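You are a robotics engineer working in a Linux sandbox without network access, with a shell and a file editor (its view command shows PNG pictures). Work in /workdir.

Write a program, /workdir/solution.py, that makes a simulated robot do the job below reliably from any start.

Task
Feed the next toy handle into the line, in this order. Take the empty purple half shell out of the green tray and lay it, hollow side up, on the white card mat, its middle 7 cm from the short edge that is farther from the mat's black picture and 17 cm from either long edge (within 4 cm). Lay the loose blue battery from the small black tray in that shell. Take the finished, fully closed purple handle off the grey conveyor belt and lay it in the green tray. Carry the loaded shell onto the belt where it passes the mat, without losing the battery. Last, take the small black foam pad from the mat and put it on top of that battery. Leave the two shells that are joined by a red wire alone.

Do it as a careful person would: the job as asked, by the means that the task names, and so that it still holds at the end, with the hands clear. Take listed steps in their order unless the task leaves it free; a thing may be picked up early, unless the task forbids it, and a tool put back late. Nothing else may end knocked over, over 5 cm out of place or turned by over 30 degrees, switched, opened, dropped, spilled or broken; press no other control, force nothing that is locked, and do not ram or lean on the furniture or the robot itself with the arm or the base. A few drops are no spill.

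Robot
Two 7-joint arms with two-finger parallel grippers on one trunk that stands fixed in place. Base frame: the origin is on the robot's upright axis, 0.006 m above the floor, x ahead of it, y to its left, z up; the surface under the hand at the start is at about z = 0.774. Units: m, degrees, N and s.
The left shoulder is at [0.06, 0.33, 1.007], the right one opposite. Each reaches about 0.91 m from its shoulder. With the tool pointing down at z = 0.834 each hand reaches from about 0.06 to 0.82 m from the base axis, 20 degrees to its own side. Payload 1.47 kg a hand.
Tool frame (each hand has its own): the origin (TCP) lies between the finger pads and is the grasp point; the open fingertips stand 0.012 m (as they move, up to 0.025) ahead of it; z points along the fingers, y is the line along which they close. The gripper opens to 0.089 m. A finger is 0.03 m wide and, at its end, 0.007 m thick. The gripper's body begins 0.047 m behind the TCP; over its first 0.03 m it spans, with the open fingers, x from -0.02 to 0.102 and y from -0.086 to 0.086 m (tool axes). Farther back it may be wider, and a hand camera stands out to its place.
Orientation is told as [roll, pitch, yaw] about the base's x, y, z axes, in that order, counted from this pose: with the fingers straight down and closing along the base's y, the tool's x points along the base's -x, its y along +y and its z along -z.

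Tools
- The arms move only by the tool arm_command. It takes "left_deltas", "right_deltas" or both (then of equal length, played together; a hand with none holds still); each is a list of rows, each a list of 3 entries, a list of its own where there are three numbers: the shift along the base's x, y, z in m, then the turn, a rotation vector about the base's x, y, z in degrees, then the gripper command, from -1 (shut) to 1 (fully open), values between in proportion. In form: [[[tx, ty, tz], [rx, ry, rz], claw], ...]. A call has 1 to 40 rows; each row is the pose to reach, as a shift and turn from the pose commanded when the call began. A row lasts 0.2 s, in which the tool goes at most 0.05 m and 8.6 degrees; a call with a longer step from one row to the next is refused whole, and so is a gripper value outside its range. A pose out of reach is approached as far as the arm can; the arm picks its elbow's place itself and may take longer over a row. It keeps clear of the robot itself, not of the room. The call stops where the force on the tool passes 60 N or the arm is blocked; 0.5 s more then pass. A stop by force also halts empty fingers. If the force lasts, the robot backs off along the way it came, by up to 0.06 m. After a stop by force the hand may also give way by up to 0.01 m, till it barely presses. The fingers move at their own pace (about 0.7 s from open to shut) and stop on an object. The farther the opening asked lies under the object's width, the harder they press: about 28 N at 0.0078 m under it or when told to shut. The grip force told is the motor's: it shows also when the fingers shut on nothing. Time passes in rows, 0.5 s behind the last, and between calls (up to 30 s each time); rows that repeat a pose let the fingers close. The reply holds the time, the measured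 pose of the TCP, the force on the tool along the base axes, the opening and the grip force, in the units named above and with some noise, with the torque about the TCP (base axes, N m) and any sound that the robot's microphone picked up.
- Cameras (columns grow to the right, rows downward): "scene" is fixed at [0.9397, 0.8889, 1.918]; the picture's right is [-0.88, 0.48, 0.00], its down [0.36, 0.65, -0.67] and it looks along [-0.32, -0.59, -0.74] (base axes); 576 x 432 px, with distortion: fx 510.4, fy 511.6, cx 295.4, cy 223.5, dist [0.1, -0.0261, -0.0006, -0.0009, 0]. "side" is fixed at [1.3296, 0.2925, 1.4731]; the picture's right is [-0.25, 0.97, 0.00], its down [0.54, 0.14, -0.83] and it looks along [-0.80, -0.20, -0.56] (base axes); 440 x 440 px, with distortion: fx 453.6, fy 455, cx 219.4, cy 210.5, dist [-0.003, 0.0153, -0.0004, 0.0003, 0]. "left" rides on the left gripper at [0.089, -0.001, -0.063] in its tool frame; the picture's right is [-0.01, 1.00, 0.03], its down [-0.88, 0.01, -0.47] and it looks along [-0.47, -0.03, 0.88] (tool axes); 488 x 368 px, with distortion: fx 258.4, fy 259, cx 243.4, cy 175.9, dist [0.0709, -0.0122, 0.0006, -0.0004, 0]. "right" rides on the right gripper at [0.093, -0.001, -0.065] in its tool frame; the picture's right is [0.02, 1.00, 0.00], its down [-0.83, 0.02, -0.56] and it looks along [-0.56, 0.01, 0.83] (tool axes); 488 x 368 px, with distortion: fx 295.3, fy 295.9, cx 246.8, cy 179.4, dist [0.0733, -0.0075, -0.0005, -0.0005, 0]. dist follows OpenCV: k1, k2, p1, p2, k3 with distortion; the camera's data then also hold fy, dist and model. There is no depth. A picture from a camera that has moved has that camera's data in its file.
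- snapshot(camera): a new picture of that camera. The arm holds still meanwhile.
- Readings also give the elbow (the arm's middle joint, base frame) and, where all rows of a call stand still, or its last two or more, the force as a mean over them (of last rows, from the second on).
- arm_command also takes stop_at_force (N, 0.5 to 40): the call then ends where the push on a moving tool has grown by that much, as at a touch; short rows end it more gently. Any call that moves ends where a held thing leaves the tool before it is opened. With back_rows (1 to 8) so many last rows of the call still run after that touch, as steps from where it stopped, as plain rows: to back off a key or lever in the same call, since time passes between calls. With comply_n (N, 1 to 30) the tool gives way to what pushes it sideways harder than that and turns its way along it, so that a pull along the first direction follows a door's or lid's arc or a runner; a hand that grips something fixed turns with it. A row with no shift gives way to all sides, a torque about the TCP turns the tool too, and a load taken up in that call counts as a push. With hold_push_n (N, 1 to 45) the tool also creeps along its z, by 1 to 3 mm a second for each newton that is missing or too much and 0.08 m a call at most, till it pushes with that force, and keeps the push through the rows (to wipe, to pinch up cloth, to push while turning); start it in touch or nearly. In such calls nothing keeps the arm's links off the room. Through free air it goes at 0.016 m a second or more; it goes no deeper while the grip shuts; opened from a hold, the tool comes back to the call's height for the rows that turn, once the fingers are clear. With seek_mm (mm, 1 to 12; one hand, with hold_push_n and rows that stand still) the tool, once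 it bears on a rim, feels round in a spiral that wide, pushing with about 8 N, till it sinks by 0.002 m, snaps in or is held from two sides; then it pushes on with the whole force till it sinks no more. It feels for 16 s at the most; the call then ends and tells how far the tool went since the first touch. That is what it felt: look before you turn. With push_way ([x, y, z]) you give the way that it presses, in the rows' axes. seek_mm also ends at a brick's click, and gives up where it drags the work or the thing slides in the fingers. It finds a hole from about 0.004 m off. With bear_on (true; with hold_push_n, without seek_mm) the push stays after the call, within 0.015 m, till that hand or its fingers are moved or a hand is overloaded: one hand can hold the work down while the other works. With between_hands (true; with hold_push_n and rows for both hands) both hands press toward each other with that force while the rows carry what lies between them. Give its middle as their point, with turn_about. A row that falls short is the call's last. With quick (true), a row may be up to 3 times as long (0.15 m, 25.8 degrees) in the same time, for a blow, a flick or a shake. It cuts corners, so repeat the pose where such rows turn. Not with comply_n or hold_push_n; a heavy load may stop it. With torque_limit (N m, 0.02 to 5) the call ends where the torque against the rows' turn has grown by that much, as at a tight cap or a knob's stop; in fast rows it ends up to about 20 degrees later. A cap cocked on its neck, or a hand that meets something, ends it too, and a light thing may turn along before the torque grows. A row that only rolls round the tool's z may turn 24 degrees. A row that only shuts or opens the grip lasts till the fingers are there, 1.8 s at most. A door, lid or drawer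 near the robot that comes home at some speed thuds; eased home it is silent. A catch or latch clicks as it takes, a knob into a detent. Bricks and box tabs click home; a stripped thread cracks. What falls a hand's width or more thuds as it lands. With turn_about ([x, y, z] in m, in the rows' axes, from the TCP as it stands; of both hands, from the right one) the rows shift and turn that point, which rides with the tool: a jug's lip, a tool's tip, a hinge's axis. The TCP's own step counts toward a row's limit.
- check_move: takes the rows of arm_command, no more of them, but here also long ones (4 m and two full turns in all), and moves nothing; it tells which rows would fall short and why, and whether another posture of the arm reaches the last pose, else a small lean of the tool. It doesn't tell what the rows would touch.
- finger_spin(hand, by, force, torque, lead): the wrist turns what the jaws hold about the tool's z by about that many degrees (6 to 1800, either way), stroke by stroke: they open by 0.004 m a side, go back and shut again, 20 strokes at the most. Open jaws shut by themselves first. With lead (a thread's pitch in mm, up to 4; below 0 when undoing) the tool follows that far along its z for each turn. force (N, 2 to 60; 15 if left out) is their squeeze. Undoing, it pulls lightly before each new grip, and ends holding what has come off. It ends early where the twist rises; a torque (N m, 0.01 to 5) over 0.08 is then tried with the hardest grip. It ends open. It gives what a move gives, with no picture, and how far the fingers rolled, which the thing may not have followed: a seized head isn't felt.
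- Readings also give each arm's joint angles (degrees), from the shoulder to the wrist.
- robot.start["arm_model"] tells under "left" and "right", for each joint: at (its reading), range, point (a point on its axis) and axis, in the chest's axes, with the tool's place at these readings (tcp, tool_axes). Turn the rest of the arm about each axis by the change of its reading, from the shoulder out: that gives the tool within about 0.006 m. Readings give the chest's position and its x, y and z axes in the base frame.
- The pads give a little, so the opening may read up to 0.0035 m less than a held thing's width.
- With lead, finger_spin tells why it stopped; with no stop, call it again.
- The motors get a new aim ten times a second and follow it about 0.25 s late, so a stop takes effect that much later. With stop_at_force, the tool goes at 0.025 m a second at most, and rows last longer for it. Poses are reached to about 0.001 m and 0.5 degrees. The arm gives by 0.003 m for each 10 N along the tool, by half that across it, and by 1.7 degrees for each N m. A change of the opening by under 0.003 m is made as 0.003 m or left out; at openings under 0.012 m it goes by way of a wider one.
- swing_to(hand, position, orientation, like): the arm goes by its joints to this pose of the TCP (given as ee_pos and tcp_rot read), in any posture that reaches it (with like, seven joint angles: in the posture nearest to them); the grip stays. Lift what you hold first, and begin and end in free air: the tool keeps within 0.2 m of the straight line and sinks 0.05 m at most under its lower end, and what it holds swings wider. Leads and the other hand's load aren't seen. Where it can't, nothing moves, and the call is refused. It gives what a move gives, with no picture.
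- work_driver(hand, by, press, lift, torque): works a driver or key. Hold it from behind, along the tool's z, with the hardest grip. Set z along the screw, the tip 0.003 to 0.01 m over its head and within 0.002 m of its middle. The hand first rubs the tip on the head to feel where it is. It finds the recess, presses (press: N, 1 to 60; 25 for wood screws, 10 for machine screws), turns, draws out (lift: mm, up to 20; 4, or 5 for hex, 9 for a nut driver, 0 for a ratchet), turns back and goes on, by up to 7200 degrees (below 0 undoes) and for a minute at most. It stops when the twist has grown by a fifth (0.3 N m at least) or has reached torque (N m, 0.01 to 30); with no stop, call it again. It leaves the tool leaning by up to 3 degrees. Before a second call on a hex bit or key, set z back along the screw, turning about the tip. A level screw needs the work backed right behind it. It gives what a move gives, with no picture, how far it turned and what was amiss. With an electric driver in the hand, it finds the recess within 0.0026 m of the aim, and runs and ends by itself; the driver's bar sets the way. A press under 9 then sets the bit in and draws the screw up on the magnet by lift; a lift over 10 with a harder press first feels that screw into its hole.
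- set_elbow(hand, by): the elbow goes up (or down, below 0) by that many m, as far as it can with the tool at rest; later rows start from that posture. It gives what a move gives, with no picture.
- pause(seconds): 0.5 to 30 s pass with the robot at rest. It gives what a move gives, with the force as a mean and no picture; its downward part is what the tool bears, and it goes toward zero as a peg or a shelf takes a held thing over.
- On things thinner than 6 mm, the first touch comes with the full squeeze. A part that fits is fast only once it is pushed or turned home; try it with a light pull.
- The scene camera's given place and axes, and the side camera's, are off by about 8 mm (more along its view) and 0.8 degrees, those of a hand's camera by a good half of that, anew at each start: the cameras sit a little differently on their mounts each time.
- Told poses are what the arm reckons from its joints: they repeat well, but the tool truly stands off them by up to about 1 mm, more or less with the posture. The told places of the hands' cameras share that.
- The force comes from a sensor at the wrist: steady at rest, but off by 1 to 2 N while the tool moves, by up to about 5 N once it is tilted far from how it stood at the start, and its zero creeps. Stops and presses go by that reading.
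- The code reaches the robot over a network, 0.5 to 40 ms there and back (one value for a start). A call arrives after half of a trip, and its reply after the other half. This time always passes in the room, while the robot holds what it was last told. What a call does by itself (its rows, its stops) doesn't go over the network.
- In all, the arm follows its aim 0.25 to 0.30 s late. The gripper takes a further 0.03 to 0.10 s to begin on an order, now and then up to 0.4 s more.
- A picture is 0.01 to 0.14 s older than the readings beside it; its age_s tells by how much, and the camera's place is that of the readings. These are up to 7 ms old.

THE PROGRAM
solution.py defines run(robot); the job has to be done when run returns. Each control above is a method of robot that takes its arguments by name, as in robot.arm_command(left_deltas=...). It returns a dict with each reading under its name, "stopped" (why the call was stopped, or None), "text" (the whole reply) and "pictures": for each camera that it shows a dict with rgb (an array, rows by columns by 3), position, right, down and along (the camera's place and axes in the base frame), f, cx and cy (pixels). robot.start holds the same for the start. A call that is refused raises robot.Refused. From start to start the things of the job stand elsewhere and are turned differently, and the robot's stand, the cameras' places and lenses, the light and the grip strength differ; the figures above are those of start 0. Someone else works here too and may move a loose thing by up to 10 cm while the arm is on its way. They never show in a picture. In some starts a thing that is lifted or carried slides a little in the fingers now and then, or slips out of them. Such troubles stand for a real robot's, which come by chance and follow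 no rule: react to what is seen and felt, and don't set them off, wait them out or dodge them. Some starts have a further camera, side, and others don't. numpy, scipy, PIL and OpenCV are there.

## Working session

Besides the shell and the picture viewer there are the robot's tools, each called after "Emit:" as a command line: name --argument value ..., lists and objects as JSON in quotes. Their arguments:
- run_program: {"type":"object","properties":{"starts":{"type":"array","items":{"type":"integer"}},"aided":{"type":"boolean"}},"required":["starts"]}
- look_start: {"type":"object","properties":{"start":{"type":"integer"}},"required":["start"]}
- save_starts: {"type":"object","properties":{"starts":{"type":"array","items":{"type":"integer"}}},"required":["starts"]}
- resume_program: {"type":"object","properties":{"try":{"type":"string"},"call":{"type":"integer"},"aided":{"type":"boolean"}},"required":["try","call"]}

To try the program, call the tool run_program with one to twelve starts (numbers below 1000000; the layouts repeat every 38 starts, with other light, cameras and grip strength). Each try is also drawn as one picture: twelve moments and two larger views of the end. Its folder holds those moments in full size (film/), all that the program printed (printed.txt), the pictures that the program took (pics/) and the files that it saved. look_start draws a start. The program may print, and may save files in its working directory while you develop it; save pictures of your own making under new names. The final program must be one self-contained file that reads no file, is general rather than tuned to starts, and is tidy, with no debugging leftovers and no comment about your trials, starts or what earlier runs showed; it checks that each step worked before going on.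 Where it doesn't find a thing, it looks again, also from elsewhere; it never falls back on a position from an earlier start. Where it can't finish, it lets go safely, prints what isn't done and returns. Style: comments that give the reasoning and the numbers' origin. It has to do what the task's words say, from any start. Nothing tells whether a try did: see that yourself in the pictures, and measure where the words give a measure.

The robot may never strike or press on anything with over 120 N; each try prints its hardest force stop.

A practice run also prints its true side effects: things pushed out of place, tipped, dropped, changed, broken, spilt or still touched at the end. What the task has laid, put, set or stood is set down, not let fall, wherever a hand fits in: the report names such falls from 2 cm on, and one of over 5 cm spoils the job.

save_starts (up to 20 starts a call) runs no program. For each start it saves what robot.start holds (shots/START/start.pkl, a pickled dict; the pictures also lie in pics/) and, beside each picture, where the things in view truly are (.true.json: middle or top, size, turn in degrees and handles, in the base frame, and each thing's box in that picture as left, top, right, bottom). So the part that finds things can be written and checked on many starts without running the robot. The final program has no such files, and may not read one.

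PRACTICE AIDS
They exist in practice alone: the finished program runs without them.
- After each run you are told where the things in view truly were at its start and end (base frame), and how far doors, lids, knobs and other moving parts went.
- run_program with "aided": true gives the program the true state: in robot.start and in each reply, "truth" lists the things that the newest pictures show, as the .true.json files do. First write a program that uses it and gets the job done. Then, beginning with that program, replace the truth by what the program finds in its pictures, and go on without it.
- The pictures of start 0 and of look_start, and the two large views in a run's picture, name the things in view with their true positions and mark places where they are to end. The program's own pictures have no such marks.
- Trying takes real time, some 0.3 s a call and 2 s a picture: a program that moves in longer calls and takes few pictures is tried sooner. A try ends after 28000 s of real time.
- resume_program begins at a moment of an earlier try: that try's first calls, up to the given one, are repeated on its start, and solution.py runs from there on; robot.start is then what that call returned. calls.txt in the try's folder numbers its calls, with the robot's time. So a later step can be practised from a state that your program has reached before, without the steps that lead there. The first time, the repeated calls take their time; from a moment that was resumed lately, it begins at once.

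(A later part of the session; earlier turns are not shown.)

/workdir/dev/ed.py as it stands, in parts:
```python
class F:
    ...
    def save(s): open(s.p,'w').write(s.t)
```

View /workdir/runs/045_start15211/film.png

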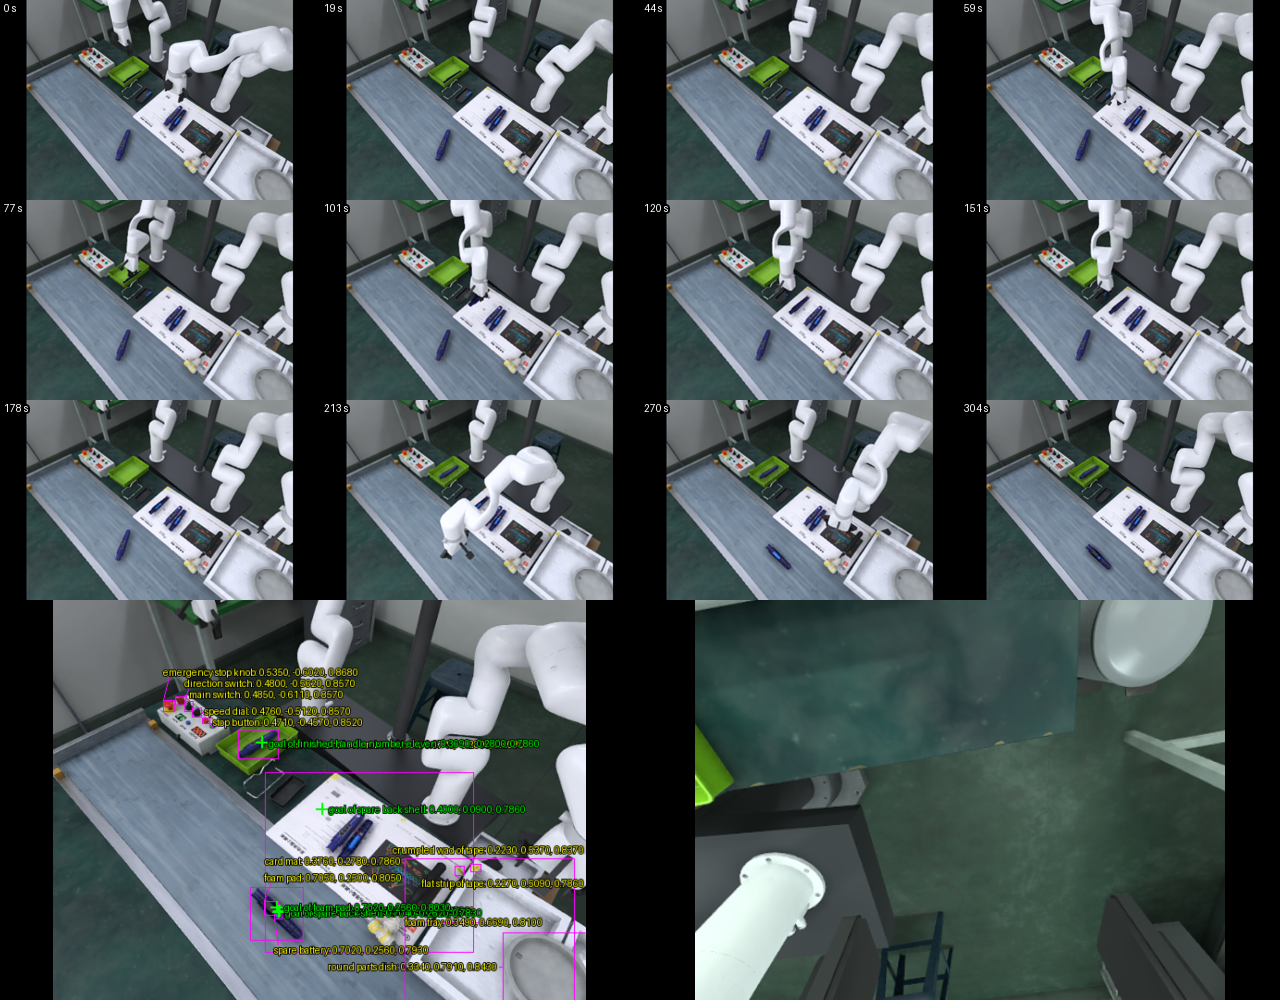

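```bash
cd /workdir && cmp solution.py runs/045_start15211/solution.py && echo same && wc -l runs/045_start*/calls.txt && cut -c1-150 runs/045_start15211/calls.txt | sed -n 1,140p
```

```text
same
  185 runs/045_start15203/calls.txt
  184 runs/045_start15205/calls.txt
  184 runs/045_start15206/calls.txt
  172 runs/045_start15208/calls.txt
  172 runs/045_start15209/calls.txt
  194 runs/045_start15211/calls.txt
  187 runs/045_start15212/calls.txt
  186 runs/045_start15214/calls.txt
  184 runs/045_start15217/calls.txt
  185 runs/045_start15220/calls.txt
  174 runs/045_start15225/calls.txt
  185 runs/045_start15234/calls.txt
 2192 total
1 0.0 s snapshot
2 0.1 s snapshot
3 4.9 s arm_command
4 6.3 s arm_command
5 9.3 s arm_command
6 14.1 s arm_command
7 15.5 s arm_command
8 18.6 s arm_command
9 18.7 s snapshot
10 20.6 s swing_to
11 21.8 s arm_command
12 21.8 s snapshot
13 24.5 s arm_command
14 25.4 s arm_command
15 26.8 s arm_command
16 26.9 s snapshot
17 28.0 s arm_command
18 29.4 s arm_command
19 32.4 s arm_command
20 33.6 s arm_command
21 35.2 s arm_command
22 37.8 s arm_command
23 39.4 s arm_command
24 39.4 s snapshot
25 40.9 s arm_command
26 43.6 s arm_command
27 45.7 s swing_to
28 48.9 s arm_command
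29 49.9 s arm_command
30 51.3 s arm_command
31 51.3 s snapshot
32 52.4 s arm_command
33 53.8 s arm_command
34 57.8 s arm_command
35 59.0 s arm_command
36 59.0 s snapshot
37 60.6 s arm_command
38 63.4 s arm_command
39 65.0 s arm_command
40 65.1 s snapshot
41 66.5 s arm_command
42 66.5 s snapshot
43 68.2 s arm_command
44 68.2 s snapshot
45 69.7 s arm_command
46 70.7 s arm_command
47 70.7 s snapshot
48 72.3 s arm_command
49 74.5 s arm_command
50 76.7 s arm_command
51 77.9 s arm_command
52 80.9 s arm_command
53 81.9 s arm_command
54 83.5 s arm_command
55 84.7 s arm_command
56 86.0 s arm_command
57 87.6 s arm_command
58 87.7 s snapshot
59 89.1 s arm_command
60 89.2 s snapshot
61 90.6 s arm_command
62 91.5 s arm_command
63 94.1 s arm_command
64 95.3 s arm_command
65 97.1 s arm_command
66 100.5 s arm_command
67 101.9 s arm_command
68 104.6 s arm_command
69 105.8 s arm_command
70 107.4 s arm_command
71 109.0 s arm_command
72 110.4 s arm_command
73 110.4 s snapshot
74 112.2 s arm_command
75 112.3 s snapshot
76 113.8 s arm_command
77 113.8 s snapshot
78 115.1 s arm_command
79 115.1 s snapshot
80 116.7 s arm_command
81 119.5 s arm_command
82 121.7 s arm_command
83 122.7 s arm_command
84 125.1 s arm_command
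85 126.5 s arm_command
86 127.7 s arm_command
87 129.3 s arm_command
88 129.3 s snapshot
89 130.6 s arm_command
90 130.6 s snapshot
91 132.2 s arm_command
92 135.0 s arm_command
93 137.5 s arm_command
94 138.5 s arm_command
95 140.5 s arm_command
96 141.9 s arm_command
97 143.1 s arm_command
98 144.9 s arm_command
99 144.9 s snapshot
100 146.4 s arm_command
101 146.4 s snapshot
102 147.8 s arm_command
103 148.8 s arm_command
104 151.4 s arm_command
105 152.6 s arm_command
106 154.0 s arm_command
107 155.8 s arm_command
108 155.8 s snapshot
109 157.0 s arm_command
110 159.0 s arm_command
111 160.2 s arm_command
112 161.8 s arm_command
113 163.0 s arm_command
114 166.2 s arm_command
115 167.8 s arm_command
116 167.8 s snapshot
117 167.9 s snapshot
118 171.2 s arm_command
119 171.2 s snapshot
120 173.9 s arm_command
121 177.8 s arm_command
122 180.2 s swing_to
123 182.6 s arm_command
124 184.4 s arm_command
125 184.4 s snapshot
126 185.7 s arm_command
127 186.6 s arm_command
128 189.2 s arm_command
129 190.6 s arm_command
130 192.4 s arm_command
131 197.1 s arm_command
132 197.2 s snapshot
133 198.6 s arm_command
134 201.2 s arm_command
135 202.6 s arm_command
136 204.2 s arm_command
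137 205.6 s arm_command
138 206.9 s arm_command
139 208.3 s arm_command
140 208.4 s snapshot
```

```bash
cd /workdir && ls runs/045_start15211/pics | grep png; grep -n "^def \|^class \|    def " solution.py
```

```text
000_left.png
000_right.png
000_scene.png
000_side.png
001_left.png
002_right.png
011_scene.png
014_left.png
019_left.png
029_left.png
038_right.png
044_scene.png
049_right.png
051_right.png
053_right.png
057_right.png
071_right.png
073_right.png
089_right.png
092_right.png
094_right.png
096_right.png
107_right.png
109_right.png
120_right.png
122_right.png
130_right.png
139_right.png
140_scene.png
142_right.png
149_left.png
157_left.png
166_left.png
178_left.png
181_left.png
197_left.png
199_left.png
201_left.png
204_left.png
207_left.png
215_left.png
224_left.png
24:def frame(at=(0, 0, 0), yaw=0, pitch=0, roll=0):
31:def angles(pose):
36:def yaw_of(pose):
40:def origin(pose):
44:def out_of(pose, points):
49:def into(pose, points):
54:def shifted(pose, by):
60:def apart(a, b):
65:def wrap(angle, period=360):
69:def box(xs, ys, zs):
73:def lathe(profile, first=0, last=360):
85:def purple(view):
90:def blue(view):
94:def green(view):
98:def white(view):
102:def black(view):
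107:def black_on_bench(view):
115:def dark(view):
121:class Thing:
124:    def __init__(self, name, pieces, colour, rest=0.0, period=180, pitch=0.0):
135:    def solid(self, pose):
138:    def covers(self, pose):
145:    def gaps(self, pose, points):
150:    def both_ways(self, goals):
166:def skin(first=0):
172:def shell_model():
180:def handle_model():
186:def battery_model():
194:def pad_model():
198:def tray_model(name, floor, rim, height, colour):
209:def mat_model():
224:class View:
228:    def __init__(self, picture, mount_error=np.eye(4), cast=None):
248:    def project(self, points):
252:    def cover(self, solid, grow=0):
260:    def plan(self, values, middle, cell, cells):
266:    def outline(self, solid):
286:    def edges(self, colour, points, normals, span):
302:def sample(image, pixels):
307:def fit(thing, pose, view, leeway, spans=(12, 6, 3, 2)):
312:    def posed(step):
316:    def misses(step):
337:def ribbed(view, pose):
346:def peaks(values, spacing):
355:def search(thing, view, middle, radius):
379:def faint_edges(view, middle, cell, cells):
395:def search_block(thing, views, middle, radius):
441:class Mishap(Exception):
445:def fingertip(width):
451:def fingers(width):
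461:def tips_at(at, yaw, lean, width):
468:def room(pose, width, points):
476:class Grip:
482:    def __init__(self, width, wide, loose, holds=(0,), shifts=(0,), leans=(0,), skews=(0,), turn=0,
516:class Hand:
517:    def __init__(self, robot, name):
533:    def note(self, reply):
541:    def holds(self):
550:    def wound(self):
555:    def wrist(self, pose):
558:    def unwound(self, pose, twist=0):
564:    def reaches(self, pose):
575:    def send(self, poses, **options):
591:    def move(self, goal, speed=0.2, touch=None):
608:    def unwind(self):
616:    def rise(self, by, speed=0.1):
619:    def grip(self, opening):
624:    def see(self):
638:    def calibrate(self):
666:class Job:
667:    def __init__(self, robot):
683:    def belt_frame(self):
688:    def on_belt(self, pose):
691:    def ground(self, pose):
696:    def mat_spot(self):
700:    def under(self, thing):
705:    def walls(self, things, but):
711:    def may_be(self, thing, pose):
719:    def obstacles(self, thing):
727:    def free_places(self, thing, near):
741:    def clear(self, hand, height=TRAVEL):
747:    def park(self, hand):
755:    def travel(self, hand, goal, speed):
768:    def straighten(self, hand):
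772:    def go(self, hand, goal):
788:    def look(self, at, distance, turn=0):
811:    def fixed_views(self):
816:    def wide_views(self, near, radius, distance):
828:    def guesses(self, thing, view, near, radius):
838:    def spot(self, thing, view, near, radius):
857:    def spot_pad(self, view, near, radius):
868:    def still_there(self, thing, view):
884:    def find(self, thing, near=None, radius=0.35, turn=0):
887:        def places():
906:    def feel_level(self, hand, spot, lean=0):
919:    def possible(self, thing, hand, pose, opening):
924:    def plan(self, thing, grip, start, goals):
933:    def last_plan(self, thing, grip, start, goals):
941:    def hover(self, plan):
953:    def take(self, plan):
972:    def let_go(self, plan):
980:    def lay(self, plan):
988:    def home_in(self, plan, base, over):
1004:    def lay_in_tray(self, plan):
1007:    def lay_in_shell(self, plan):
1019:    def bring(self, thing, grip, goals, lay, stops=(), stop_grip=None):
1031:    def bring_shell(self, goals):
1045:    def draw_shell(self, toward):
1063:    def draw_battery(self):
1081:    def seat_battery(self):
1099:    def battery_in_shell(self):
1110:    def pad_on_shell(self):
1123:    def survey(self):
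1142:    def note_wired(self, view):
1150:    def shell_to_mat(self):
1162:    def battery_to_shell(self):
1187:    def handle_to_tray(self):
1203:    def shell_to_belt(self):
1213:    def choose_belt_spot(self):
1231:    def pad_to_battery(self):
1246:    def stand_back(self):
1251:    def recover(self):
1263:    def complete(self, step):
1274:def run(robot):
```

```bash
cd /workdir && sed -n 1015,1100p solution.py && sed -n 1160,1187p solution.py && python3 -c "
from PIL import Image
n=['096','107','109','120','122','139']
im=Image.new('RGB',(488*3,368*2))
for i,k in enumerate(n): im.paste(Image.open(f'runs/045_start15211/pics/{k}_right.png'),(488*(i%3),368*(i//3)))
im.save('/tmp/m15211.png')"
```

```text
        if not hand.move(pose, 0.01, TOUCH):
            hand.rise(0.003)
        self.let_go(plan)

    def bring(self, thing, grip, goals, lay, stops=(), stop_grip=None):
        """Take the thing and lay it at one of the goals, either way round. Where no one grasp
        does for both ends, it is laid at one of the stops, from which the next round goes on."""
        start, goals = self.under(thing), thing.both_ways(goals)
        plan = self.plan(thing, grip, start, goals)
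        if not plan:
            stops = islice((stop for stop in stops if self.plan(thing, grip, stop, goals)), 15)
            plan = self.last_plan(thing, stop_grip or grip, start, thing.both_ways(stops))
            lay = self.lay
        self.take(plan)
        lay(plan)

    def bring_shell(self, goals):
        """Like bring(); but where no finger fits beside the shell, it is first slid free."""
        shell = self.shell
        plan = self.plan(shell, SHELL_SIDES, self.under(shell), shell.both_ways(goals))
        if plan:
            self.take(plan)
            self.lay(plan)
        elif self.tray.covers(shell.pose):
            self.draw_shell(self.tray.pose)
        else:
            self.draw_shell(next(self.free_places(shell, shell.pose), goals[0]))

    # ---- sliding things that the fingers can't get round

    def draw_shell(self, toward):
        """Slide the shell sideways, away from the wall that it lies against. If merely pushed it
        would roll, so its free wall is pinched, beside the battery bay."""
        start = self.ground(self.shell.pose)
        off = np.clip(into(start, origin(toward))[1], -0.07, 0.07)
        wall = frame((BAY, 0.0164 * np.sign(off), 0))
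        goals = [start @ wall @ frame((0, part * off, 0)) for part in (0.9, 0.7, 0.5)]
        plan = self.last_plan(self.shell, SHELL_WALL, start @ wall, goals)
        hand, pose = plan.hand, self.hover(plan)
        hand.move(shifted(pose, 0.012 * UP), 0.025, TOUCH)
        hand.move(pose, 0.01, TOUCH)
        if origin(hand.pose)[2] > origin(pose)[2] + 0.002:
            raise Mishap("the fingers didn't get into the shell")
        hand.grip(0)
        way = origin(plan.goal) - origin(plan.start)
        hand.move(shifted(hand.aim, way + 0.001 * UP), 0.025, 2 * TOUCH)
        self.let_go(plan._replace(goal=shifted(start, way)))

    def draw_battery(self):
        """The black tray's floor is hardly wider than the opened fingers, so the battery is slid
        onto its middle line, with its back caught in the gap between the fingertips."""
        along, across, _ = into(self.dish.pose, origin(self.battery.pose))
        middle = self.ground(self.dish.pose @ frame((along, 0, 0)))
        plan = self.last_plan(self.battery, BATTERY_BACK, self.ground(self.battery.pose),
                              self.battery.both_ways([middle])[:1])
        # More than 15 mm off the middle line, the outer finger would land on the tray's rim.
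        inward = (np.clip(across, -0.015, 0.015) - across) * middle[:3, 1]
        hand, pose = plan.hand, shifted(self.hover(plan), inward)
        if not hand.move(pose, 0.025, TOUCH) or hand.move(shifted(pose, -0.012 * UP), 0.006, TOUCH):
            raise Mishap("the fingertips didn't come to rest on the battery")
        hand.rise(-0.0007)  # by the arm's give, a press of some 2 N
        sunk = (origin(hand.aim) - origin(pose)) * UP
        hand.move(shifted(plan.goal @ plan.held, sunk), 0.01, 2 * TOUCH)
        self.battery.pose = middle
        hand.rise(0.02, 0.04)

    def seat_battery(self):
        """The battery lies with one end up on a stop of the bay. Shut fingers sweep along just over
        the rim and push that end till it drops in, under their reach."""
        along = into(self.shell.pose, origin(self.battery.pose))[0]
        side = np.sign(along - BAY)
        start, end = (self.ground(self.shell.pose) @ frame((x, 0, 0), 90)
                      for x in (along + side * 0.04, BAY + side * 0.027))
        plan = self.plan(self.battery, OVER_RIM, start, [end])
        if plan:
            self.go(plan.hand, shifted(start @ plan.held, 0.02 * UP))
            plan.hand.grip(0)
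            if plan.hand.move(start @ plan.held, 0.025, TOUCH):
                plan.hand.move(end @ plan.held, 0.01, TOUCH)
            plan.hand.rise(0.02, 0.04)

    # ---- what lies in the shell; it is looked at from the side, so that a thing that lies too
    # high isn't mistaken for one that lies too far along

    def battery_in_shell(self):
        view = self.find(self.shell, turn=90)
        return False

    def battery_to_shell(self):
        battery = self.battery
        if battery.pose is not None and not self.dish.covers(battery.pose):
            if self.battery_in_shell():
                # Seated, it seems to slope by under 5 degrees; up on a stop, by about 10.
                along = into(self.shell.pose, origin(battery.pose))[0]
                if abs(angles(battery.pose)[1]) < 7 and abs(along - BAY) < 0.006:
                    return True
                self.seat_battery()
                return self.battery_in_shell()
        between = frame((origin(self.shell.pose) + origin(self.tray.pose)) / 2)
        view = self.find(battery, between, 0.4)
        if not self.spot(self.dish, view, battery.pose, 0.06) and self.dish.pose is None:
            self.find(self.dish, battery.pose, 0.2)
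        # The fingers don't fit into the cradle: they stop just over the rim, and the battery
        # settles the last centimetre.
        goals = [self.ground(self.shell.pose) @ frame((BAY, 0, RIM - 0.001))]
        if self.dish.covers(battery.pose) and not self.plan(
                battery, BATTERY_UPRIGHT, self.under(battery), battery.both_ways(goals)):
            self.draw_battery()
        else:
            self.bring(battery, BATTERY_SIDES, goals, self.lay_in_shell,
                       self.free_places(battery, self.mat_spot()), BATTERY_ENDS)
        return False

    def handle_to_tray(self):
```

View /tmp/m15211.png

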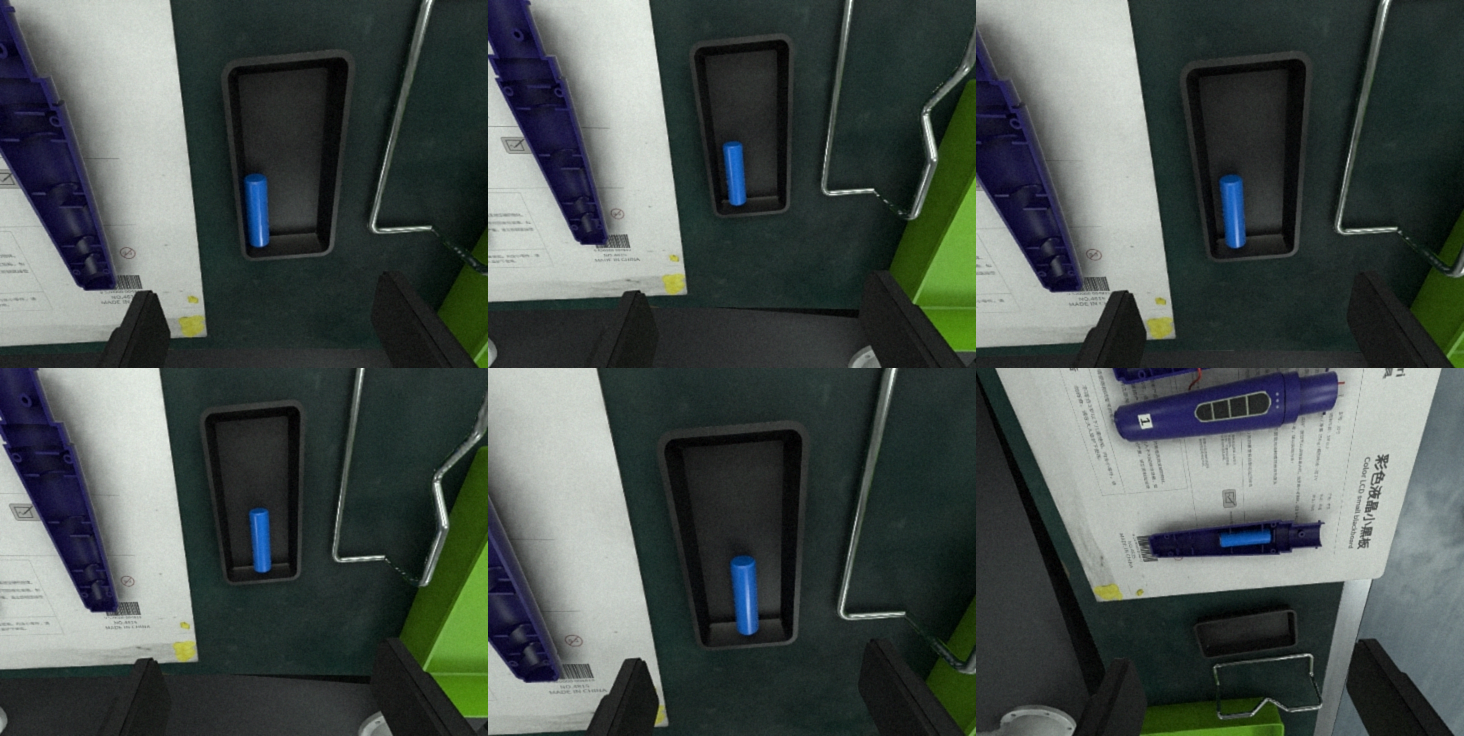

